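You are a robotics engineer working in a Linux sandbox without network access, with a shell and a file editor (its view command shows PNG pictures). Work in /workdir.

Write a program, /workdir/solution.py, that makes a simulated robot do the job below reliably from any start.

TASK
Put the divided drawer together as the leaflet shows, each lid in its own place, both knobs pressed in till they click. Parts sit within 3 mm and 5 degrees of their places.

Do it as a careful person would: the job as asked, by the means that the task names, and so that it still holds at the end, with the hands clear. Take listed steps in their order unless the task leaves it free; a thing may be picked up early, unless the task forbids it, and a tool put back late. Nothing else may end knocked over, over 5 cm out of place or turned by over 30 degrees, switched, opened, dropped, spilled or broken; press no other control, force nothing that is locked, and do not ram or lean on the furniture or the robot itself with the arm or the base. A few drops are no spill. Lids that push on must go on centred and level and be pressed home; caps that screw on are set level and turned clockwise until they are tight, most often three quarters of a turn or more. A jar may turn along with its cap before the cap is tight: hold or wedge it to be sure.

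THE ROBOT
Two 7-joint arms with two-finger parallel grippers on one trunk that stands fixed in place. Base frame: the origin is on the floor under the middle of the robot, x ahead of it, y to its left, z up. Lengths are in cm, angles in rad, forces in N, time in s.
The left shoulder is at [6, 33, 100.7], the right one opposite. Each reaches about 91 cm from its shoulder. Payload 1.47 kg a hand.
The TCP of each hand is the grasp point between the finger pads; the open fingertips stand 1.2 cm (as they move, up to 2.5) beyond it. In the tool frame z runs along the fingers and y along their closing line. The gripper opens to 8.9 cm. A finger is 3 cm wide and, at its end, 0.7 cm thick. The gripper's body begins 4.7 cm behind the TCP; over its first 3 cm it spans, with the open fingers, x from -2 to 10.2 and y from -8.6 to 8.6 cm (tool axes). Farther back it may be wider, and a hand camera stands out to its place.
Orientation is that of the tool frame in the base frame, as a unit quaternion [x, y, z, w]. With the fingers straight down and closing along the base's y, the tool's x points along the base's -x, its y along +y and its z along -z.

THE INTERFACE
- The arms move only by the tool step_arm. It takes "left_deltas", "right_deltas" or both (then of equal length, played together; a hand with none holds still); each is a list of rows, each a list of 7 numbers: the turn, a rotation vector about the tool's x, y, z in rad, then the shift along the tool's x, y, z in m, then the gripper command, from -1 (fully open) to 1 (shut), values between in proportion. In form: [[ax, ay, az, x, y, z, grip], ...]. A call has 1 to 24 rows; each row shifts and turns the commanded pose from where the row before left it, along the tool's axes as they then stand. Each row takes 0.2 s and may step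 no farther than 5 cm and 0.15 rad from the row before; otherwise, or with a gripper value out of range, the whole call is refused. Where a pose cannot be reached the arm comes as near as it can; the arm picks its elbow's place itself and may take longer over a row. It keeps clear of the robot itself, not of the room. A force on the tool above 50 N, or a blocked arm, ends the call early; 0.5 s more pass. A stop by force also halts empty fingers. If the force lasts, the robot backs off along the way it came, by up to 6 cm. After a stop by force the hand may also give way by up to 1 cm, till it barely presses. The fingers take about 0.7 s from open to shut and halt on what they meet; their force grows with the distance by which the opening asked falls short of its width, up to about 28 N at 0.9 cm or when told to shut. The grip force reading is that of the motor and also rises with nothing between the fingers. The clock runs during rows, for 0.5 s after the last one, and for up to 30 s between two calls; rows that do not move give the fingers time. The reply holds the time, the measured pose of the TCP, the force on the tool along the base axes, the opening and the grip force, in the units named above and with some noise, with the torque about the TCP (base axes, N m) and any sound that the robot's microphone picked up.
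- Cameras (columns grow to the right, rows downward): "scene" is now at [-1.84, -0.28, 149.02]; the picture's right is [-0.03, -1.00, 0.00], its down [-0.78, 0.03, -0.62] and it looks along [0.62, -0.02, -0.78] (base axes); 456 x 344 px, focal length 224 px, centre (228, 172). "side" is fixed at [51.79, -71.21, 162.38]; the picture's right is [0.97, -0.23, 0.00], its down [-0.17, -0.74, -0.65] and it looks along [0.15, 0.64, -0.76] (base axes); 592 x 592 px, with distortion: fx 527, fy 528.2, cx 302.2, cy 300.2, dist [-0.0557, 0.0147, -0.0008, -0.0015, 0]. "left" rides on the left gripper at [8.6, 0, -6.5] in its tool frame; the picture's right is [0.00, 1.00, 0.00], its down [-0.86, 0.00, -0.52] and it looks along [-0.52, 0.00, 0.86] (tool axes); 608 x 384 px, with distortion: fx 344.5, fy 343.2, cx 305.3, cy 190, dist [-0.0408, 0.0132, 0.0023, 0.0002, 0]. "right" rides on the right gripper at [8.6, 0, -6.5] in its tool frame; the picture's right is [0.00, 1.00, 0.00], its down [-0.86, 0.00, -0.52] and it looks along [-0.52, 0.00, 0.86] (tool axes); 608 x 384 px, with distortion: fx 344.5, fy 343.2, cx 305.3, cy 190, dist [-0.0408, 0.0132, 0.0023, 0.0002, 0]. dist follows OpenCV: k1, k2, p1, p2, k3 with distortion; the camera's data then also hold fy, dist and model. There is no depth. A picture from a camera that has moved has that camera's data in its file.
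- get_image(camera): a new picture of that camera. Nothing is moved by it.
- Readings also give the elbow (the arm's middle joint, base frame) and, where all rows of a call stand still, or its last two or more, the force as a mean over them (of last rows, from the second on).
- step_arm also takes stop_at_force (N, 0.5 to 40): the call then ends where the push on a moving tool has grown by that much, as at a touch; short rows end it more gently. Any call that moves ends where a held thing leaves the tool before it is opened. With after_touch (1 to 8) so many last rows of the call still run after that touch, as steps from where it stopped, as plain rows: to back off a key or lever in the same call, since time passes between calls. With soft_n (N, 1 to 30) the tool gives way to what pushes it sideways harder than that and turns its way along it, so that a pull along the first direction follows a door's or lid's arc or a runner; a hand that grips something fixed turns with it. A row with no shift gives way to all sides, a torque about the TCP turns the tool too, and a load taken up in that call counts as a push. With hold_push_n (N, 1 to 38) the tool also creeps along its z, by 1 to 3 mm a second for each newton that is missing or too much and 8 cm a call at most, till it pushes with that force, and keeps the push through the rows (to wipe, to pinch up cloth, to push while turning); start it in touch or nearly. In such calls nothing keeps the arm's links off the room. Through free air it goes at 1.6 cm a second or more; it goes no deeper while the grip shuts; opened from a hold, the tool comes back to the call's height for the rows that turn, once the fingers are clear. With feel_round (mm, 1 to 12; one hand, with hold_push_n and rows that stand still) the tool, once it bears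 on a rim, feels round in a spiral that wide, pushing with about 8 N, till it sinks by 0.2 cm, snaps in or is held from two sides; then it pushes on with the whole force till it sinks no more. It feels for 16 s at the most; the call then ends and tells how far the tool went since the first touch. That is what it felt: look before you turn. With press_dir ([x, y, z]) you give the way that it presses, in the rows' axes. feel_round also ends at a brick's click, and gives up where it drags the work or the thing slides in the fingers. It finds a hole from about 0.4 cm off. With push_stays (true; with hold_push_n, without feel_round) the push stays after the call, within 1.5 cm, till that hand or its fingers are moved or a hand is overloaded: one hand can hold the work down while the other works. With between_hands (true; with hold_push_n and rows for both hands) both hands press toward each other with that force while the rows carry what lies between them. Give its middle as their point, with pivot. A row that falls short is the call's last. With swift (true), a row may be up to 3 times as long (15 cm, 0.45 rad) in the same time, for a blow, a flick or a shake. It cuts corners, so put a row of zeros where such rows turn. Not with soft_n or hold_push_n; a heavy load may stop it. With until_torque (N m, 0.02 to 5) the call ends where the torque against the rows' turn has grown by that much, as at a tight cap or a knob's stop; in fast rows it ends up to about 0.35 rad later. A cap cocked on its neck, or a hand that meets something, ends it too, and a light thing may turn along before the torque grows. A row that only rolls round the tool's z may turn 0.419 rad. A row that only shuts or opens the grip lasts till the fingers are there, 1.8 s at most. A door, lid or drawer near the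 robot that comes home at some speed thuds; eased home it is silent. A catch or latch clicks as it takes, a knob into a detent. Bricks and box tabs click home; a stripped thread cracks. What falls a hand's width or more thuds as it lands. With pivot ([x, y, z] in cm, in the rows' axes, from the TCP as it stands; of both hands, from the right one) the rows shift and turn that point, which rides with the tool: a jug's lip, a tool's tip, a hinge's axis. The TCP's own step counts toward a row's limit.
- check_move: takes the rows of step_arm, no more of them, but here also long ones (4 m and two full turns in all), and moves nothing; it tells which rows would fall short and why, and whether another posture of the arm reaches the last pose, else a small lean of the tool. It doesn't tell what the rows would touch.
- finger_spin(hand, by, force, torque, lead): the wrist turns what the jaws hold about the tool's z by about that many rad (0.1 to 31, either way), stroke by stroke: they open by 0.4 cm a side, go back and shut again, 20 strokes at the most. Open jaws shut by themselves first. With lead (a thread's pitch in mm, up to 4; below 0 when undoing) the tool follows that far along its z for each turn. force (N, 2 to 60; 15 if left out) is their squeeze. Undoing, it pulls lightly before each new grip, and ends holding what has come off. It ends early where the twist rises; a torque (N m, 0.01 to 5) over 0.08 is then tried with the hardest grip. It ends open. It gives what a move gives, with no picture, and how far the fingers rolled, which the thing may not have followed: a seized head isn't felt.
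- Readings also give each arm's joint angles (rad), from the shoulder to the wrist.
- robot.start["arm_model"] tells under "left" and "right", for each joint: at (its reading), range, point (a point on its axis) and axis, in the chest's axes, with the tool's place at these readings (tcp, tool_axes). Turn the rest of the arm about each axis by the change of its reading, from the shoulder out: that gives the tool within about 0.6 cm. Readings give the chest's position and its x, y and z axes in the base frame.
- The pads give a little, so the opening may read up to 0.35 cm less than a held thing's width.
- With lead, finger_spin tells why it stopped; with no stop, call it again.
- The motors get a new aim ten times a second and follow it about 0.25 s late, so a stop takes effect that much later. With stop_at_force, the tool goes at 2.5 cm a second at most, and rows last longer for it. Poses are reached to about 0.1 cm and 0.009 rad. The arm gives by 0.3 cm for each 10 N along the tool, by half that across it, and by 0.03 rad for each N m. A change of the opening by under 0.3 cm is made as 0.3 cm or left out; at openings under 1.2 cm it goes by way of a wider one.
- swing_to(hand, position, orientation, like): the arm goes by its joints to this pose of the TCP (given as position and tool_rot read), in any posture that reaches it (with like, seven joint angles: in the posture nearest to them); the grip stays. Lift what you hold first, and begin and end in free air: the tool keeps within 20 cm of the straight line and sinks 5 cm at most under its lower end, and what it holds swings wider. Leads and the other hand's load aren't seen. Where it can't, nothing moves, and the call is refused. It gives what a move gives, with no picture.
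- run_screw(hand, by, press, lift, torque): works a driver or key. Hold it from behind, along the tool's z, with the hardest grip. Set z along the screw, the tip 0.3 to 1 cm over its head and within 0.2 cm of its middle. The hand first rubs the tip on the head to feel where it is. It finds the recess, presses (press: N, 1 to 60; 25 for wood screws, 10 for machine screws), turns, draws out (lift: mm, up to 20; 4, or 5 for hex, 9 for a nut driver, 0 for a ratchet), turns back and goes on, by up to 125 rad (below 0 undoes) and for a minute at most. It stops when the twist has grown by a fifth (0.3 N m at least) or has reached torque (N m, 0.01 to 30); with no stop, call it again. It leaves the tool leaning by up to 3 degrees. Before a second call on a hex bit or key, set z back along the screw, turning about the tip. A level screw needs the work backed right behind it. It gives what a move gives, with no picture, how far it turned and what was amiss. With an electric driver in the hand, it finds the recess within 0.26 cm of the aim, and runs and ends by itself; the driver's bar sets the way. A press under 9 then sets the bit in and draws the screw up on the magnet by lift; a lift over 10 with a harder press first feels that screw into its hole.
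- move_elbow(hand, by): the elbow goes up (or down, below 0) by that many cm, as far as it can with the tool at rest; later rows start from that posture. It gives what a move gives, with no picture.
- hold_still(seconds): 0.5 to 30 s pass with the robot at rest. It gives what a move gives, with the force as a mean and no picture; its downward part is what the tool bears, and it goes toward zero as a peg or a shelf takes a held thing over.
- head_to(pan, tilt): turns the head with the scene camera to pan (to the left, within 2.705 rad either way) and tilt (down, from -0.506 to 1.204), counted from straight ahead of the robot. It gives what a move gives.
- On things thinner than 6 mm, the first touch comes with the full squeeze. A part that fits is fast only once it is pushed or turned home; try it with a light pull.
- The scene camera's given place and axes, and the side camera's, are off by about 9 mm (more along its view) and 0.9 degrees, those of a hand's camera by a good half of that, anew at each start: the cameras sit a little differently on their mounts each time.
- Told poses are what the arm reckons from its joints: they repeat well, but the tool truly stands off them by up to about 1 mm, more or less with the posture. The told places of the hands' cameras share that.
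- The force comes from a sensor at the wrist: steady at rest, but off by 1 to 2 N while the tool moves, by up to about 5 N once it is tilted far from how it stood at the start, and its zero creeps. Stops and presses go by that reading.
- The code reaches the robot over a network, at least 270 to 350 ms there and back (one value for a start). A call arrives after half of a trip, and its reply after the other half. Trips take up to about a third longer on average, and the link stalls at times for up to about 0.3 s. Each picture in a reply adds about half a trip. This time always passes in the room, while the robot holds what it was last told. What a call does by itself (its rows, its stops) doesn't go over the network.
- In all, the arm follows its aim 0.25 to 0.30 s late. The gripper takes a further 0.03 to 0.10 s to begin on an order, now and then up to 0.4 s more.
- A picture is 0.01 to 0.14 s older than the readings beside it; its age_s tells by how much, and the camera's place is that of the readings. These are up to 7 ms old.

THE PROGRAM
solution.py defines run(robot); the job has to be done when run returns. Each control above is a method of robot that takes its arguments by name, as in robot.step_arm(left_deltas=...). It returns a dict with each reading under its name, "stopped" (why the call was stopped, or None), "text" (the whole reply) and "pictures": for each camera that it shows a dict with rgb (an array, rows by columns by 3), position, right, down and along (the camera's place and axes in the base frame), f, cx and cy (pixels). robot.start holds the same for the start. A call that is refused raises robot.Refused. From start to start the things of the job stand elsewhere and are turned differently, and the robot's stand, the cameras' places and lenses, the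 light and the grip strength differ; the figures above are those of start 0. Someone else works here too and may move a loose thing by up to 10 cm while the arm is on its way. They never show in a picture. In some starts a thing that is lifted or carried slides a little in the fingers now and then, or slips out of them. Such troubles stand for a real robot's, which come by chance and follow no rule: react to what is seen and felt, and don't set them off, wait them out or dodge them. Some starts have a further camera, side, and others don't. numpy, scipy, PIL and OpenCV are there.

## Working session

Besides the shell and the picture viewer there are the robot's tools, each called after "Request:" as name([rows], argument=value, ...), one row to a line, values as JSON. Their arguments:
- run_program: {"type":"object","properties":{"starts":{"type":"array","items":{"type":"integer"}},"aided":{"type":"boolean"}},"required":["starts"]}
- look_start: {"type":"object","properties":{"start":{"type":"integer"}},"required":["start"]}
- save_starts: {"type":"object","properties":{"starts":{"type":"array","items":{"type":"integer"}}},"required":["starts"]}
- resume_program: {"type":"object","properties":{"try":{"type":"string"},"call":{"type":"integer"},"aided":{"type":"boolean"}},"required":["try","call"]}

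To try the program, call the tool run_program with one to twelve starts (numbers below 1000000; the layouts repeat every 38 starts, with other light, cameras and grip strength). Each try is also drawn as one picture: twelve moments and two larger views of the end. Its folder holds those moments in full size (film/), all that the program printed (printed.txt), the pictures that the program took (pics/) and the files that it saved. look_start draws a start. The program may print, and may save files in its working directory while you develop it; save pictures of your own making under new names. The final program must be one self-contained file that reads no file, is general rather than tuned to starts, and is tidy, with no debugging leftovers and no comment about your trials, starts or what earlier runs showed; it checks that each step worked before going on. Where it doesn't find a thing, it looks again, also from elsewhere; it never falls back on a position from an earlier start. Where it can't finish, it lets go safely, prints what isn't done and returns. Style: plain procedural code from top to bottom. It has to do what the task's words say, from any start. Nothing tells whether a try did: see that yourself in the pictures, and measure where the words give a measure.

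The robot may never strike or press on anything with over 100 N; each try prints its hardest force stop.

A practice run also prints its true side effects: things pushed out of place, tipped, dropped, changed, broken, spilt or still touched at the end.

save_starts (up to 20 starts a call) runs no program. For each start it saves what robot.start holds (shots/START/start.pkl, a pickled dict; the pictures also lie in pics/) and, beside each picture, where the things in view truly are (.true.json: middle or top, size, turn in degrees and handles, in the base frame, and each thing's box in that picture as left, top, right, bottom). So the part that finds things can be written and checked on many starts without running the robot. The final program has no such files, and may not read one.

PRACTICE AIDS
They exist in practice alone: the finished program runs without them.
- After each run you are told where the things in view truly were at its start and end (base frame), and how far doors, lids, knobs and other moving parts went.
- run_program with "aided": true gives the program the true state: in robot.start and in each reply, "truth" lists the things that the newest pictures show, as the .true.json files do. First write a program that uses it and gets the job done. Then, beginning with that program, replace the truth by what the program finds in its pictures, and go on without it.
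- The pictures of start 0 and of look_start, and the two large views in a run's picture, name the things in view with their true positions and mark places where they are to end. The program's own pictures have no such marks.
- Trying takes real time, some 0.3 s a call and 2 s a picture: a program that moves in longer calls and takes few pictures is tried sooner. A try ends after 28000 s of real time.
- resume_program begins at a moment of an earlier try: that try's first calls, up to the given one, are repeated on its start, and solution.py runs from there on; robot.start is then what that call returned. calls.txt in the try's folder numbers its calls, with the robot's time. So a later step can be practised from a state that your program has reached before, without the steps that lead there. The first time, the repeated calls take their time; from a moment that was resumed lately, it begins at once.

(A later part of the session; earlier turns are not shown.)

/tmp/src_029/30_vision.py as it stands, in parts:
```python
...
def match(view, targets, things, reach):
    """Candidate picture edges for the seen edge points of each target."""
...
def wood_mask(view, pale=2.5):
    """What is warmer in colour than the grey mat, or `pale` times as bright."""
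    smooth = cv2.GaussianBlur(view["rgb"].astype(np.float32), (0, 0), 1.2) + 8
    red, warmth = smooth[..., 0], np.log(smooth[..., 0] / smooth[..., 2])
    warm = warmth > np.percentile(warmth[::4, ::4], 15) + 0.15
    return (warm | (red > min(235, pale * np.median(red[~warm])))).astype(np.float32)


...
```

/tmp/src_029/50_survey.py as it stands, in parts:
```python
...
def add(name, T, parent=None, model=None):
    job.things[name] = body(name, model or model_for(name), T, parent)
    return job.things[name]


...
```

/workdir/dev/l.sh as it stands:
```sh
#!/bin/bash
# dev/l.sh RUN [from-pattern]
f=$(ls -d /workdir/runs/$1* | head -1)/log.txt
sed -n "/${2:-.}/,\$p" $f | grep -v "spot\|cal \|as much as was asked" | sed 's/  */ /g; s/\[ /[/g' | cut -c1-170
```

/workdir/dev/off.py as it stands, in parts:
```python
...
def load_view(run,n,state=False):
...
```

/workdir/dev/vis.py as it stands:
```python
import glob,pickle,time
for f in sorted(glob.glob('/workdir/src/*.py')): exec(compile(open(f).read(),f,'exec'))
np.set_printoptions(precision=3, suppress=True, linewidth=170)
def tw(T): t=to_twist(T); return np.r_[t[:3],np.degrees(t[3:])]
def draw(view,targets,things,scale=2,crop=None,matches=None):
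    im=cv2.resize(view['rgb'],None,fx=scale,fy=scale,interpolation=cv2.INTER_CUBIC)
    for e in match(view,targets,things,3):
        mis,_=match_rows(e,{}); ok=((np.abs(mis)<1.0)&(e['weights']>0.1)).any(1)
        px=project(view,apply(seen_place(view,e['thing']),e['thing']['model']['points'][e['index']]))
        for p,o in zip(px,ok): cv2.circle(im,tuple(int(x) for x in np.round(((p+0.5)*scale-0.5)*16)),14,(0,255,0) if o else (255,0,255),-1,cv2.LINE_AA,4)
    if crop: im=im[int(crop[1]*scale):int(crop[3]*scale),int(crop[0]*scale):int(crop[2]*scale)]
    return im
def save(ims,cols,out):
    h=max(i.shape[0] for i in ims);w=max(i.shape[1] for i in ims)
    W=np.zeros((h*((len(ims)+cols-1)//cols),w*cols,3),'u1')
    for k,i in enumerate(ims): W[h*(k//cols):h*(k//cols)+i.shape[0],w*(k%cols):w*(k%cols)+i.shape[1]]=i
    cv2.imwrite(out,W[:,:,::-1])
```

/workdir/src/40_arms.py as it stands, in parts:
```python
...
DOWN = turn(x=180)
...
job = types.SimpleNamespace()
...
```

```bash
cd /workdir && ls runs/029_start327 | grep -v view | head -20; cat src/50_survey.py | sed -n '95,224p'
```

```text
calls.txt
film
film.png
joints.txt
log.txt
pics
printed.txt
solution.py
    leaflet = job.things["leaflet"]
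    foot, model = level(leaflet["T"], TABLE), leaflet["model"]
    low = np.flatnonzero(model["points"][:, 2] < 9)[::6]
    outline = (model["points"][low], model["tangents"][low], np.zeros((0, 3)))
    for view in look_at(nearer_hand(foot[:3, 3]), apply(foot, [-3, 0, 0]), 44):
        for score, T in search(view, [outline], around(foot[:3, 3], 5, TABLE, 0.2), heading(foot) + np.arange(-3, 3.1, 0.75)):
            note("leaflet foot", score, tw(inverse(leaflet["T"]) @ T))
            if score > 0.75:
                leaflet["T"] = T


def calibrate_with(hand, views, view):
    """Adds a view of the hand's rack to those that its camera's mount is fitted to, if it agrees with them."""
    mount, rack = job.mounts[hand], job.things[hand + " rack"]
    boards, tries = riders(rack), []
    spots, yaws = around(rack["T"][:3, 3], 2.4, rack["T"][2, 3], 0.12), heading(rack["T"]) + np.arange(-1.5, 2, 1)
    for _, T in [(0, rack["T"])] + search(view, rack_outlines(boards), spots, yaws, count=4, apart=0.4):
        view["error"]["T"] = inverse(view["told"]) @ rack["T"] @ inverse(T) @ view["told"]
        fit([view], boards, boards, [(view["error"], [1.0] * 6)], (6, 4, 3))
        tries.append((np.mean([board["support"] for board in boards]), view["error"]["T"]))
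    view["support"], view["error"]["T"] = max(tries, key=lambda entry: entry[0])
    note("cal", hand, [t[0] for t in tries], tw(view["error"]["T"]))
    if view["support"] > max([0.6] + [0.82 * other["support"] for other in views]):
        views.append(view)
        rack["rest"] = shift(*rack["T"][:2, 3], TABLE) @ turn(z=heading(rack["T"]))
        free = [(mount, [0.5] * 6), (rack, [2, 2, 0.05, 0.05, 0.05, 2])]
        fit(views, boards, boards, free + [(view["error"], [0.03] * 6) for view in views], (3, 2))


def calibrate(hand):
    """Finds how the camera truly sits on the hand, from views of its rack from several sides."""
    target, views = apply(job.things[hand + " rack"]["T"], [0, 0, 3]), []
    for away, yaw, lean, aside in ((30, 0, 0, 0), (28, 75, -15, 0), (26, 0, -20, 12), (27, -75, -15, 0), (27, 10, 15, -12),
                                   (28, -10, 5, 12), (26, 45, -5, -4), (32, -20, -10, 0)):
        for view in look_at(hand, target + [0, aside, 0], away, bearing(hand, target) + yaw, lean):
            calibrate_with(hand, views, view)
        if len(views) == 6:
            break
    note("mount", hand, tw(job.mounts[hand]["T"]), job.mounts[hand]["spread"], tw(job.things[hand + " rack"]["T"]))
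    note("  errors", np.abs([tw(view["error"]["T"]) for view in views]).max(0))
    if len(views) < 3:
        raise Setback(f"the {hand} camera could not be calibrated")
    del job.mounts[hand]["rest"]


def surroundings(view, thing):
    """The pixels of a ring on the table round the thing, as far as they are in sight."""
    low, high = thing["model"]["low"] - 1.5, thing["model"]["high"] + 1.5
    ring = grid((low[0], high[0]), (low[1], high[1]), 0, 0.4)
    ring = ring[((ring[:, :2] < low[:2] + 0.7) | (ring[:, :2] > high[:2] - 0.7)).any(1)]
    pixels = pixels_of(view, apply(thing["T"], ring))
    return pixels[sample(1 - covered_mask(view, others(thing)), pixels) > 0.5]


def lid_colour(view, lid, mat):
    """How red and how light the lid is against the mat's pixels."""
    plate = pixels_of(view, apply(lid["T"], box((-1.8, 1.8), (-1.8, 0, 1.8), [LID_TOP])))
    red, green, _ = np.median(sample(view["rgb"], plate), 0) / np.median(sample(view["rgb"], mat), 0)
    return np.array([2.5 * (red - green), green])


def spot_things(view, kind, centre, radius, but=None):
    """Things of a kind that lie on the mat near `centre`, besides those already known; the best first."""
    model, found = model_for(kind), []
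    yaws = dict(lid=np.arange(0, 90, 7.5), bottom=np.arange(-90, 90, 2.0), holder=np.arange(-6, 7, 3.0))[kind]
    spots = around(centre, radius, TABLE, 0.25)
    for score, T in search(view, [face_outline(model)], spots, yaws, others(but), 4 if kind == "lid" else 2):
        thing = body(kind, model, T)
        if score > 0.55:
            fit([view], [thing], [thing] + others(but), [(thing, ON_TABLE)], (5, 3, 2))
            ring = surroundings(view, thing)
            mat = ring[sample(wood_mask(view), ring) < 0.5] if len(ring) else ring
            note("spot", kind, round(score, 2), tw(thing["T"]), round(thing["support"], 2), thing["seen"], len(mat), len(ring))
            bare = 0.2 if kind != "lid" and thing["support"] > 0.8 else 0.65
            if score > 0.7 and thing["support"] > 0.6 and len(mat) > bare * len(ring) + 10:
                thing["colour"] = lid_colour(view, thing, mat)
                found.append(thing)
    return found


def spot_loose(view, centre, radius):
    """Adds the bottom, the knobs' holder and the lids that the view shows and that are not yet known."""
    for kind in ("bottom", "holder"):
        if kind not in job.things:
            job.things.update({kind: thing for thing in spot_things(view, kind, centre, radius)[:1]})
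    for lid in spot_things(view, "lid", centre, radius) if len(lids()) < 3 else []:
        job.things[f"lid {len(lids())}"] = lid


def lids():
    return [thing for name, thing in job.things.items() if "lid" in name]


def name_lids():
    """Gives the three woods to the lids that match them best."""
    found = [job.things.pop(name) for name in list(job.things) if "lid" in name]
    note("colours", *[lid["colour"] for lid in found])
    best = min(itertools.permutations(found, 3), key=lambda order: sum(
        np.sum((lid["colour"] - colour) ** 2) for lid, colour in zip(order, LID_COLOURS.values())))
    for lid, name in zip(best, LID_COLOURS):
        lid["name"], job.things[name] = name, lid


def nearer_hand(point):
    return min(HANDS, key=lambda hand: np.linalg.norm(np.asarray(point) - SHOULDERS[hand]) + 20 * bool(held_by(hand)))


def table_views():
    """Looks over the table, a part at a time: yields each view and the point that it is aimed at."""
    left, right = (job.things[hand + " rack"]["T"][:3, 3] for hand in HANDS)
    middle = (left + right) / 2
    targets = [right + [-10, 0, 0], right + [2, -18, 0], right + [2, 16, 0], middle + [-2, 0, 0], middle + [-12, 8, 0],
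               middle + [10, 6, 0], left + [-12, 0, 0], left + [0, 16, 0], right + [14, 0, 0]]
    for away, yaw in ((42, 0), (34, 50)):
        for target in targets:
            hand = nearer_hand(target)
            for view in look_at(hand, target, away, yaw):
                yield view, target


def find_loose_parts():
    for view, target in table_views():
        spot_loose(view, target, 22)
        if "bottom" in job.things and "holder" in job.things and len(lids()) >= 3:
            for name, y in zip(KNOBS, (2.6, -2.6)):
                add(name, shift(-1.94, y, 2.74) @ turn(y=-6), job.things["holder"])
            return name_lids()
    raise Setback("the bottom, the knobs' holder or a lid was not found")
```

```bash
cd /workdir && grep -n "spot\|SETBACK" runs/029_start327/log.txt | sed 's/  */ /g' | cut -c1-160 | head -70; for d in runs/029_*; do echo $d $(grep -c SETBACK $d/log.txt) $(grep -c SLID $d/log.txt); grep SETBACK $d/log.txt | cut -c1-100 | head -3; done
```

```text
23:[47] spot holder 0.97 [ 49.06 -15.549 74.013 0.038 0.004 0.485] 0.94 139 143 176
24:[47] spot holder 0.87 [ 42.324 -42.558 73.995 0. -0.01 0.33 ] 0.3 140 99 176
25:[47] spot lid 1.0 [ 44.883 -30.56 73.99 0. -0.01 7.391] 1.0 57 96 152
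26:[47] spot lid 1.0 [ 66.186 -48.576 73.997 0.004 0.001 37.854] 0.86 71 152 152
27:[47] spot lid 0.98 [ 51.711 -47.572 73.995 0.004 -0.004 71.638] 0.84 57 152 152
28:[49] spot lid 0.69 [ 51.445 -48.287 73.996 -0.005 -0.003 72.628] 0.58 52 152 152
29:[51] spot bottom 0.73 [ 63.679 8.035 74.027 0.05 0.026 -70.432] 0.92 281 413 413
30:[51] spot bottom 0.57 [ 52.389 4.026 74.008 0.028 0.022 -70.37 ] 0.44 214 221 305
31:[55] spot lid 0.7 [ 50.139 -13.246 74. -0. 0.004 0.38 ] 0.69 55 89 99
32:[63] spot lid 0.78 [81.765 68.878 73.999 -0.005 -0.001 -0.262] 0.29 69 21 152
33:[63] spot lid 0.77 [53.552 68.674 74. 0. 0.001 16.564] 0.48 54 44 108
34:[63] spot lid 0.75 [67.168 68.892 73.999 -0.008 0. -0.19 ] 0.58 69 22 152
35:[63] spot lid 0.73 [77.805 68.857 74. -0.002 0. -0.005] 0.35 69 2 152
36:[69] spot lid 1.0 [ 44.896 -30.532 73.995 0. -0.005 7.465] 1.0 57 98 152
37:[69] spot lid 0.59 [ 50.185 -13.434 74.001 -0.001 0.001 -7.315] 0.36 45 82 112
38:[71] spot lid 0.87 [ 44.873 -30.635 73.999 -0.002 -0. 7.127] 0.54 57 88 113
39:[85] spot lid 0.65 [52.875 68.323 74. -0.001 -0.002 -0.379] 0.35 69 76 152
40:[89] SETBACK the bottom, the knobs' holder or a lid was not found
41:[95] spot lid 1.0 [ 44.892 -30.567 73.995 0. -0.004 7.431] 1.0 57 97 152
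42:[97] spot lid 0.66 [ 51.474 -48.256 73.994 -0.005 -0.006 72.64 ] 0.5 52 152 152
43:[103] spot lid 0.66 [ 50.152 -13.301 74. -0. 0.004 0.344] 0.66 58 90 100
44:[111] spot lid 0.79 [53.539 68.573 74. 0. 0.001 16.279] 0.55 53 45 107
45:[111] spot lid 0.77 [67.165 68.869 74.002 -0.005 -0.003 -0.947] 0.46 69 28 152
46:[111] spot lid 0.75 [81.635 68.858 73.999 -0.003 0. 0.507] 0.3 69 27 152
47:[111] spot lid 0.73 [77.636 68.844 74. -0.002 0.001 -0.423] 0.35 69 5 152
48:[117] spot lid 1.0 [ 44.92 -30.534 73.99 0. -0.006 7.436] 0.88 57 98 152
49:[117] spot lid 0.56 [ 50.099 -13.5 73.999 -0.001 -0.001 -4.515] 0.34 44 79 113
50:[119] spot lid 0.86 [ 44.913 -30.659 73.999 -0.002 -0.001 7.17 ] 0.53 55 87 112
51:[133] spot lid 0.64 [52.813 68.323 74. -0.001 -0.002 -0.388] 0.35 69 76 152
52:[137] SETBACK the bottom, the knobs' holder or a lid was not found
53:[143] spot lid 1.0 [ 44.877 -30.569 73.993 0. -0.007 7.538] 1.0 57 97 152
54:[151] spot lid 0.64 [ 50.208 -13.368 74. -0. 0.004 0.128] 0.63 59 92 103
55:[159] spot lid 0.79 [53.505 68.653 74. 0. 0.002 16.246] 0.46 54 44 109
56:[159] spot lid 0.78 [82.886 68.875 73.998 -0.007 -0. -0.016] 0.65 55 0 106
57:[159] spot lid 0.74 [77.705 68.826 74. -0.002 0.001 0.186] 0.33 69 1 152
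58:[159] spot lid 0.74 [67.117 68.834 74.001 -0.004 -0.003 -1.227] 0.42 69 28 152
59:[165] spot lid 1.0 [ 44.914 -30.524 73.993 -0. -0.006 7.444] 1.0 57 98 152
60:[167] spot lid 0.9 [ 44.896 -30.644 73.998 -0.002 -0.001 7.22 ] 0.54 57 89 116
61:[181] spot lid 0.64 [52.83 68.318 74. -0.001 0. -0.11 ] 0.33 69 76 152
62:[185] SETBACK the bottom, the knobs' holder or a lid was not found
63:[191] spot lid 1.0 [ 44.911 -30.578 73.99 -0. -0.01 7.593] 0.96 57 97 152
64:[193] spot lid 0.71 [ 51.953 -48.104 74. 0.003 0.001 85.468] 0.41 54 139 139
65:[199] spot lid 0.58 [ 50.172 -13.254 74. -0. 0.003 0.155] 0.64 61 92 104
66:[207] spot lid 0.78 [53.577 68.545 74. 0. 0.001 16.465] 0.55 53 47 107
67:[207] spot lid 0.77 [67.159 68.83 74.001 -0.004 0. -0.096] 0.43 69 29 152
68:[207] spot lid 0.76 [81.606 68.847 73.999 -0.003 0. 0.298] 0.3 69 21 152
69:[207] spot lid 0.75 [77.604 68.814 74. 0. 0. -0.447] 0.36 69 6 152
70:[213] spot lid 1.0 [ 44.886 -30.516 73.999 -0. -0.002 7.479] 1.0 57 98 152
71:[213] spot lid 0.66 [ 50.221 -13.375 74. -0.002 -0. -8.13 ] 0.38 45 70 111
72:[215] spot lid 0.9 [ 44.889 -30.667 73.999 -0.002 -0.001 7.319] 0.54 57 89 116
73:[229] spot lid 0.64 [52.97 68.311 74. -0.001 -0.001 -0.331] 0.33 69 77 152
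74:[233] SETBACK the bottom, the knobs' holder or a lid was not found
75:[239] spot lid 1.0 [ 44.906 -30.589 73.991 -0.001 -0.009 7.41 ] 0.98 57 98 152
76:[247] spot lid 0.66 [ 50.17 -13.305 74. -0. 0.003 0.146] 0.67 55 89 99
77:[255] spot lid 0.79 [53.572 68.637 74. 0. 0.001 16.565] 0.48 54 47 109
78:[255] spot lid 0.78 [81.74 68.866 73.999 -0.004 -0.001 -0.272] 0.29 69 20 152
79:[255] spot lid 0.75 [67.174 68.861 73.999 -0.006 0.001 -0.419] 0.41 69 26 152
80:[255] spot lid 0.73 [77.713 68.829 74. -0.005 0.005 0.834] 0.3 69 2 152
81:[261] spot lid 1.0 [ 44.894 -30.549 73.998 0.001 -0.003 7.466] 1.0 57 98 152
82:[263] spot lid 0.87 [ 44.902 -30.675 73.999 -0.001 0. 7.128] 0.54 57 89 114
83:[277] spot lid 0.65 [52.771 68.343 74. -0.001 -0. -0.182] 0.35 69 76 152
84:[281] SETBACK the bottom, the knobs' holder or a lid was not found
85:[287] spot lid 1.0 [ 44.879 -30.566 73.995 0. -0.004 7.419] 1.0 57 97 152
86:[303] spot lid 0.81 [53.534 68.647 74. 0.001 0.002 16.419] 0.47 53 45 107
87:[303] spot lid 0.78 [81.691 68.868 73.999 -0.006 0.001 0.998] 0.36 69 28 152
88:[303] spot lid 0.74 [77.671 68.844 74. -0.002 0. -0.576] 0.35 69 5 152
89:[303] spot lid 0.74 [67.141 68.886 73.999 -0.007 0.002 -0.18 ] 0.42 69 22 152
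90:[309] spot lid 1.0 [ 44.908 -30.526 73.995 0. -0.004 7.451] 1.0 57 98 152
91:[311] spot lid 0.88 [ 44.903 -30.663 73.998 -0.002 -0.001 7.081] 0.54 57 89 116
92:[325] spot lid 0.62 [52.927 68.341 74. -0.001 -0.001 -0.313] 0.33 69 76 152
runs/029_start305 0 1
runs/029_start306 0 3
runs/029_start308 0 1
runs/029_start310 1 2
[139] SETBACK the drawer is not where it was
runs/029_start325 2 0
[588] SETBACK the walnut lid is not where it was
[604] SETBACK the walnut lid is not where it was
runs/029_start327 8 0
[89] SETBACK the bottom, the knobs' holder or a lid was not found
[137] SETBACK the bottom, the knobs' holder or a lid was not found
[185] SETBACK the bottom, the knobs' holder or a lid was not found
runs/029_start328 2 1
[107] SETBACK the drawer is not where it was
[278] SETBACK the left arm was stopped: stopped in row 8 (left hand): the held thing left the tool; 
runs/029_start330 1 0
[646] SETBACK the drawer does not slide back
runs/029_start331 2 1
[511] SETBACK the right arm was stopped: stopped in row 14 (right hand): the held thing left the too
[642] SETBACK the maple lid does not go into its cell
runs/029_start332 0 2
runs/029_start333 2 1
[224] SETBACK the front does not go down its grooves
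[583] SETBACK the right arm was stopped: stopped in row 13 (right hand): the held thing left the too
runs/029_start335 0 1
```

```bash
cd /workdir && cat > /tmp/a.py <<'EOF'
exec(open('/workdir/dev/off.py').read())
ims=[]
for n in (47,69):
    v=load_view('029_start327',n,True); ims.append(cv2.cvtColor(v['rgb'].astype(np.uint8),cv2.COLOR_RGB2BGR) if False else v['rgb'].astype(np.uint8)); m=(wood_mask(v)*255).astype(np.uint8); ims.append(np.dstack([m]*3))
Image.fromarray(np.vstack([np.hstack(ims[:2]),np.hstack(ims[2:])])).save('/workdir/v/a.png')
EOF
python3 /tmp/a.py; grep -n "def wood_mask" -A14 src/30_vision.py
```

```text
240:def wood_mask(view, pale=2.5):
241-    """What is warmer in colour than the grey mat, or `pale` times as bright."""
242-    smooth = cv2.GaussianBlur(view["rgb"].astype(np.float32), (0, 0), 1.2) + 8
243-    red, warmth = smooth[..., 0], np.log(smooth[..., 0] / smooth[..., 2])
244-    warm = warmth > np.percentile(warmth[::4, ::4], 15) + 0.15
245-    return (warm | (red > min(235, pale * np.median(red[~warm])))).astype(np.float32)
246-
247-
248-def covered_mask(view, things):
249-    """What the given things, the fingers and the picture's border hide."""
250-    mask = np.zeros(view["rgb"].shape[:2], np.float32)
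251-    for thing in list(things) + view["hiding"]:
252-        T = seen_place(view, thing)
253-        for piece in thing["model"]["pieces"]:
254-            corners = apply(T, piece)
```

View /workdir/v/a.png

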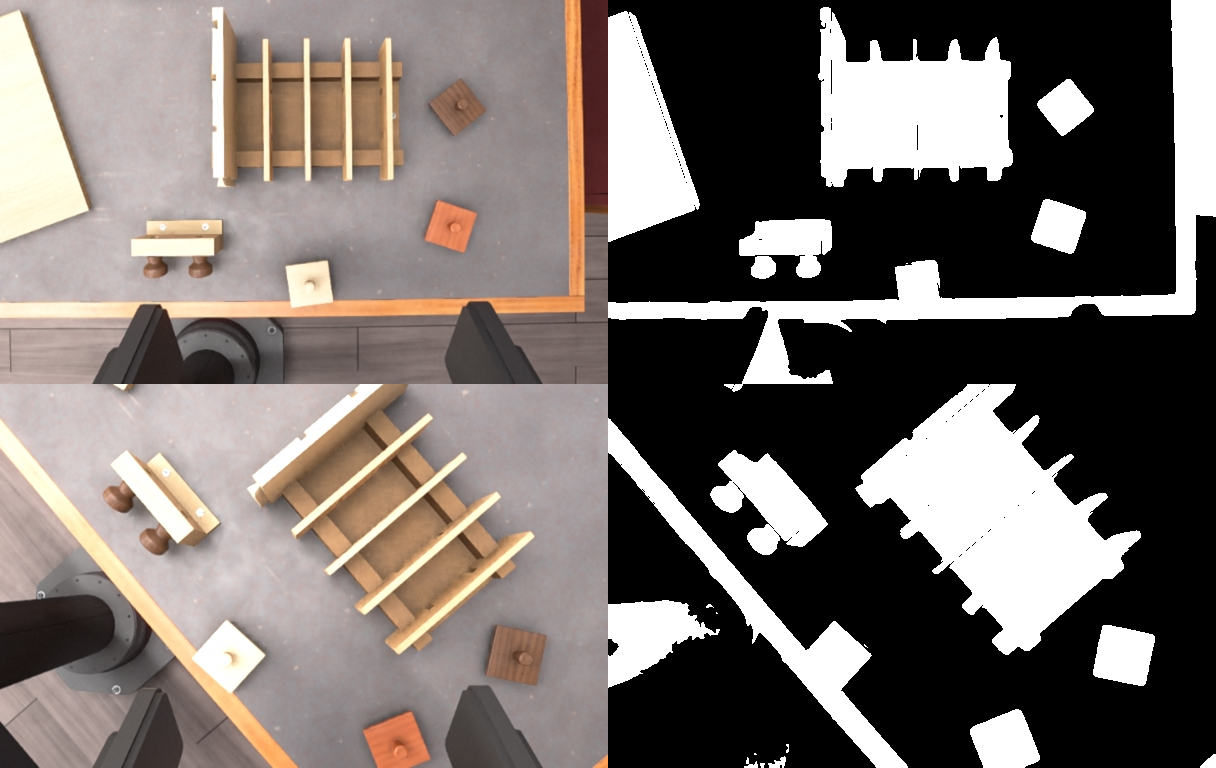

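```bash
cd /workdir && cat > /tmp/a.py <<'EOF'
import glob,re,numpy as np
rows=[]
for f in sorted(glob.glob('/workdir/runs/02*/log.txt')):
    for l in open(f):
        if ' spot lid ' in l:
            n=[float(x) for x in re.findall(r'-?\d+\.?\d*',l)]
            if len(n)==12: rows.append((f.split('/')[-2],n[0],n[1],n[2],n[3],n[8],n[9],n[10],n[11]))
seen=set()
for r in rows:
    run,c,score,x,y,sup,sn,mat,ring=r
    ok=score>0.7 and sup>0.6 and mat>0.65*ring+10
    k=(run,round(x/2),round(y/2))
    if k in seen: continue
    if (not ok and score>0.8 and sup>0.7) or (ok and (score<0.88 or sup<0.72)):
        seen.add(k); print('ACC' if ok else 'rej',r)
print(len(rows))
EOF
python3 /tmp/a.py
```

```text
ACC ('024_start106', 45.0, 0.98, 56.636, -34.852, 0.71, 68.0, 152.0, 152.0)
ACC ('024_start98', 50.0, 0.86, 54.252, 6.144, 0.72, 53.0, 97.0, 97.0)
ACC ('024_start98', 50.0, 0.81, 63.593, 8.068, 0.96, 45.0, 86.0, 86.0)
ACC ('024_start98', 69.0, 0.86, 56.807, -31.608, 0.69, 45.0, 152.0, 152.0)
ACC ('025_start122', 55.0, 0.98, 63.9, -6.002, 0.71, 58.0, 152.0, 152.0)
ACC ('025_start139', 45.0, 0.87, 48.574, -28.957, 0.87, 69.0, 152.0, 152.0)
ACC ('025_start147', 58.0, 0.84, 54.695, 15.322, 0.61, 41.0, 94.0, 94.0)
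ACC ('025_start150', 46.0, 0.82, 59.52, -20.214, 0.71, 68.0, 152.0, 152.0)
ACC ('027_start200', 46.0, 1.0, 71.656, -48.721, 0.7, 70.0, 152.0, 152.0)
rej ('027_start207', 52.0, 0.94, 40.19, -11.826, 0.94, 69.0, 100.0, 152.0)
ACC ('027_start207', 52.0, 0.94, 47.338, -18.57, 0.65, 68.0, 152.0, 152.0)
rej ('028_start207', 52.0, 0.94, 40.181, -11.826, 0.96, 69.0, 100.0, 152.0)
rej ('029_start327', 47.0, 1.0, 44.883, -30.56, 1.0, 57.0, 96.0, 152.0)
ACC ('029_start328', 46.0, 1.0, 70.061, -4.163, 0.61, 64.0, 130.0, 130.0)
ACC ('029_start332', 46.0, 0.8, 48.388, -26.914, 0.91, 56.0, 152.0, 152.0)
314
```

```bash
cd /workdir && dev/l.sh 029_start325 'PUT maple' | head -24; echo; dev/l.sh 029_start310 'PUT left side' | head -9; echo; dev/l.sh 029_start328 'PUT left side' | head -9; echo;  dev/l.sh 029_start330 'PUT cherry' | head -16; echo; dev/l.sh 029_start331 'PUT maple' | head -14
```

```text
[557] PUT maple lid right 0.343 [0. 0. 3.844 180. 0. 0. ] [-0.55 0. 4.3 0. 0. 0. ]
[563] take maple lid right [-0.356 -0.031 -0.096 0.007 -0.102 -0.424] 0.786 0.571 117
[568] gripped 1.27 28.6 [-0.21 0.48 0.85]
[569] first 0.702 [-0.043 0.051 -0.014 -0.184 -0.035 0.162]
[572] in hand 0.61 0.63 0.037
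[572] sight 0.88 [-0.115 -0.012 -0.029 0.174 0.387 -0.082] held [0.017 0.057 -0.041 -0.717 -1.647 -0.02 ] 0.844
[575] in hand 0.86 0.86 -0.045
[577] in hand 0.74 0.76 -0.014
[577] lid [-0.013 0.013 -0.121 -0.124 -0.037 -0.127] [-0.3 0.4 1.3 -8. -4. -1. ]
[582] inspect maple lid [-0.02 -0.08 0. ] [-0.02 -0.09 0.01] 0.905 74 0.875 [54.312 10.279 1.021]
[582] CHECKPOINT s10 cpu 52.3 robot time 1213.2
[582] PUT walnut lid right 0.306 [0. 0. 3.844 166.298 -68.883 -0. ] [-0.55 5.2 4.3 0. 0. 90. ]
[588] take walnut lid right [-0.248 0.122 -0.038 -0.001 -0.037 -0.388] 0.433 0.401 141
[588] SETBACK the walnut lid is not where it was
[598] find drawer 0.742 [-0.132 -0.173 -0.057 -0.047 0.162 0.026] 0.85
[598] PUT walnut lid right 0.305 [0. 0. 3.844 166.298 -68.883 -0. ] [-0.55 5.2 4.3 0. 0. 90. ]
[604] take walnut lid right [-0.113 0.063 -0.04 -0.003 -0.04 0.152] 0.411 0.386 141
[604] SETBACK the walnut lid is not where it was
[614] find drawer 0.788 [-0.008 -0.037 -0.016 -0.029 0.116 0.011] 0.851
[614] PUT walnut lid right 0.313 [0. 0. 3.844 166.298 -68.883 -0. ] [-0.55 5.2 4.3 0. 0. 90. ]
[620] take walnut lid right [-0.174 0.065 -0.047 -0.005 -0.042 1.996] 0.511 0.454 141
[625] gripped 1.23 28.2 [-0.1 0.42 0.39]
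[626] first 0.75 [-0.118 0.172 -0.166 -0.464 0.113 0.095]
[630] in hand 0.7 0.73 -0.041

[125] PUT left side left 0.108 [0.7 0. 6.189 180. 0. 0. ] [-0.55 13.25 0. 0. 0. 0. ]
[130] take left side left [0.011 0.001 0.061 -0.022 -0.003 0.011] 0.966 0.905 179
[135] gripped 1.08 27.9 [-0.82 -0.7 0.16]
[136] first 0.741 [-0.019 0.036 -0.01 -0.007 -0.035 0.284]
[139] in hand 0.68 0.69 0.034
[139] sight 0.492 [-0.046 0.032 -0.007 -0.066 0.026 -0.057] held [-0.025 0.062 -0.005 -0.005 0.006 0.036] 0.804
[139] SETBACK the drawer is not where it was
[141] PUT DOWN left side left [58.435 52.427 74. 0. 0. 0. ]
[144] down left side [0.044 0.056 0.03 -0.119 0.049 -0.194] [-0.6 -0.5 0.2 4. 5. 2. ]

[93] PUT left side left 0.113 [0.7 0. 6.189 180. 0. 0. ] [-0.55 13.25 0. 0. 0. 0. ]
[98] take left side left [-0.02 -0.031 0.044 0.017 -0.019 0.017] 0.944 0.822 180
[103] gripped 1.08 28.3 [0.04 0.18 0.88]
[104] first 0.834 [0.014 -0.056 0.018 0.008 0.027 -0.063]
[107] in hand 0.84 0.85 0.023
[107] sight 0.527 [0.029 0.153 -0.018 -0.079 0.027 0.13 ] held [0.013 -0.056 0.003 0.009 0. -0.007] 0.879
[107] SETBACK the drawer is not where it was
[109] PUT DOWN left side left [57.472 -7.41 74. 0. 0. 0. ]
[112] down left side [-0.019 -0.122 0.02 -0.335 -0.153 -0.122] [0.5 -0.3 0.6 4. 11. 2. ]

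[615] PUT cherry lid left 0.188 [0. -0. 3.844 127.279 -127.279 -0. ] [-0.55 -5.2 4.3 0. 0. 90. ]
[621] take cherry lid left [0.008 0.043 -0.125 -0.06 -0.006 -0.171] 0.906 0.658 117
[626] gripped 1.27 28.2 [0.07 0.11 0.65]
[627] first 0.903 [-0.046 0.062 0.017 -0.077 0.46 -0.196]
[630] in hand 0.66 0.74 0.015
[630] sight 0.87 [-0.035 -0.064 -0.098 0.138 0.264 -0.195] held [-0.05 0.053 0.008 -0.783 0.582 0.043] 0.784
[633] in hand 0.93 0.93 0.004
[635] in hand 0.93 0.93 0.002
[635] lid [0.064 -0.001 0.217 0.038 -0.467 0.045] [0.2 0.1 0.8 1. 2. -2. ]
[640] inspect cherry lid [0.13 -0.07 0.03] [0.13 -0.07 0.01] 0.907 86 0.896 [53.482 20.135 1.527]
[640] CHECKPOINT s12 cpu 62.604 robot time 1305.6
[646] find drawer 0.718 [-0.343 -0.255 -0.041 -0.003 0.078 -1.399] 0.846
[646] SETBACK the drawer does not slide back
[652] find drawer 0.728 [0.055 0.006 0.004 -0.016 0.044 -0.01 ] 0.872
[658] find drawer 0.738 [-0.134 -0.001 0.005 0.02 0.037 -0.108] 0.865
[658] PUT left knob left 1.346 [-0.245 0. 1.378 179.753 -0. 9.42 ] [-11.65 5.2 3.85 0. 0. 0. ]

[622] PUT maple lid right 0.309 [0. -0. 3.844 127.279 -127.279 -0. ] [-0.55 0. 4.3 0. 0. 90. ]
[628] take maple lid right [0.03 0.145 -0.069 -0.022 -0.006 -0.229] 0.786 0.571 117
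[633] gripped 1.3 28.0 [0.71 0.55 0.92]
[634] first 0.832 [0.014 0.087 0.022 0.235 -0.846 0.089]
[637] in hand 0.81 0.81 -0.037
[637] sight 0.872 [0.057 -0.101 0.095 0.069 0.044 -0.834] held [0.009 0.086 0.046 -1.075 -0.626 0.028] 0.837
[640] in hand 0.84 0.92 -0.015
[642] in hand 0.47 0.58 -0.085
[642] lid [0.098 0.075 0.454 0.101 -0.144 0.232] [0.2 0.2 1.1 -5. 4. -1. ]
[642] SETBACK the maple lid does not go into its cell
[646] find drawer 0.674 [0.118 0.064 0.089 -0.027 -0.179 0.279] 0.827
[646] PUT DOWN maple lid right [53.62 -26.1 74. 0. 0. 0. ]
[651] down maple lid [0.085 0.067 -0.102 0.038 -0.196 -0.157] [0.1 0.9 0.9 -12. 5. 0. ]
[656] PUT maple lid right 0.308 [0. 0. 3.844 180. 0. 0. ] [-0.55 0. 4.3 0. 0. 0. ]
```

```bash
cd /workdir && cat > /tmp/a.py <<'EOF'
import glob,re,numpy as np,collections
S=collections.defaultdict(list)
for f in sorted(glob.glob('/workdir/runs/02[5789]*/log.txt')):
    cur=None
    for l in open(f):
        m=re.match(r'\[\d+\] PUT (?!DOWN)([a-z ]+?)( \d)? (left|right) ',l)
        if m: cur=m.group(1)
        m=re.match(r'\[\d+\]\s+sight ([\d.]+)',l)
        if m: S['sight '+str(cur)].append(float(m.group(1)))
        m=re.match(r'\[\d+\] take ([a-z ]+?)( \d)? (left|right) \[.*\] ([\d.]+) ([\d.]+)',l)
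        if m: S['take '+m.group(1)].append(float(m.group(4))); S['takedetail '+m.group(1)].append(float(m.group(5)))
        m=re.match(r'\[\d+\]\s+inspect ([a-z ]+?)( \d)? \[.*?\] \[.*?\] ([\d.]+)',l)
        if m: S['inspect '+m.group(1)].append(float(m.group(3)))
for k in sorted(S):
    v=np.sort(S[k]); print(k,len(v),np.round(v[:6],2),round(float(np.median(v)),2))
EOF
python3 /tmp/a.py; cat > /tmp/b.py <<'EOF'
exec(open('/workdir/dev/off.py').read())
ims=[]
for run,n in (('029_start325',588),('029_start310',139),('029_start328',107),('029_start331',642)):
    v=load_view(run,n,True); T=list(job.things.values()); im=draw(v,T,T,1.2); ims.append(im)
save(ims,2,'/workdir/v/a.png')
EOF
python3 /tmp/b.py
```

```text
inspect back 40 [0.2  0.21 0.41 0.88 0.89 0.9 ] 0.94
inspect cherry lid 23 [0.67 0.71 0.71 0.72 0.78 0.79] 0.83
inspect front 33 [0.24 0.42 0.6  0.8  0.82 0.83] 0.86
inspect left knob 23 [0.82 0.82 0.85 0.85 0.86 0.88] 0.88
inspect left side 64 [0.07 0.09 0.15 0.17 0.18 0.19] 0.81
inspect long divider 55 [0.81 0.81 0.82 0.82 0.82 0.82] 0.86
inspect maple lid 24 [0.81 0.86 0.87 0.88 0.88 0.88] 0.93
inspect right knob 23 [0.8  0.81 0.81 0.82 0.82 0.84] 0.86
inspect right side 46 [0.74 0.76 0.76 0.78 0.78 0.78] 0.83
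inspect short divider 102 [0.83 0.86 0.89 0.9  0.9  0.91] 0.96
inspect walnut lid 23 [0.66 0.67 0.67 0.74 0.76 0.82] 0.88
sight back 35 [0.51 0.61 0.83 0.83 0.85 0.85] 0.88
sight cherry lid 23 [0.83 0.84 0.85 0.86 0.86 0.86] 0.87
sight front 42 [0.5  0.8  0.8  0.81 0.81 0.83] 0.87
sight left knob 31 [0.81 0.85 0.85 0.85 0.86 0.86] 0.87
sight left side 46 [0.41 0.49 0.53 0.55 0.56 0.57] 0.71
sight long divider 54 [0.8  0.81 0.82 0.83 0.84 0.84] 0.89
sight maple lid 25 [0.86 0.86 0.87 0.87 0.87 0.87] 0.88
sight right knob 25 [0.82 0.84 0.84 0.85 0.85 0.85] 0.87
sight right side 46 [0.68 0.69 0.71 0.72 0.74 0.74] 0.8
sight short divider 101 [0.37 0.82 0.82 0.83 0.83 0.83] 0.87
sight walnut lid 25 [0.8  0.82 0.83 0.85 0.86 0.86] 0.89
take back 48 [0.7  0.86 0.88 0.9  0.9  0.91] 0.95
take cherry lid 37 [0.73 0.74 0.74 0.74 0.76 0.76] 0.79
take front 43 [0.6  0.65 0.68 0.76 0.77 0.78] 0.93
take left knob 23 [0.58 0.61 0.63 0.63 0.63 0.65] 0.68
take left side 62 [0.76 0.78 0.82 0.84 0.88 0.89] 0.95
take long divider 60 [0.75 0.77 0.78 0.79 0.79 0.8 ] 0.89
take maple lid 29 [0.69 0.71 0.77 0.79 0.79 0.79] 0.8
take right knob 23 [0.61 0.62 0.64 0.65 0.66 0.66] 0.69
take right side 49 [0.8  0.82 0.85 0.85 0.85 0.89] 0.95
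take short divider 126 [0.79 0.82 0.83 0.83 0.84 0.85] 1.0
take walnut lid 33 [0.41 0.43 0.51 0.59 0.6  0.62] 0.8
takedetail back 48 [0.43 0.73 0.73 0.75 0.76 0.76] 0.82
takedetail cherry lid 37 [0.53 0.53 0.54 0.54 0.55 0.55] 0.57
takedetail front 43 [0.36 0.44 0.56 0.57 0.57 0.67] 0.85
takedetail left knob 23 [0.53 0.54 0.55 0.56 0.56 0.56] 0.57
takedetail left side 62 [0.38 0.55 0.65 0.69 0.7  0.71] 0.83
takedetail long divider 60 [0.62 0.63 0.69 0.69 0.7  0.7 ] 0.77
takedetail maple lid 29 [0.5  0.52 0.56 0.57 0.57 0.57] 0.6
takedetail right knob 23 [0.54 0.56 0.56 0.56 0.56 0.57] 0.66
takedetail right side 49 [0.5  0.56 0.7  0.7  0.72 0.74] 0.86
takedetail short divider 126 [0.5  0.58 0.67 0.67 0.73 0.74] 1.0
takedetail walnut lid 33 [0.39 0.4  0.45 0.5  0.52 0.52] 0.73
```

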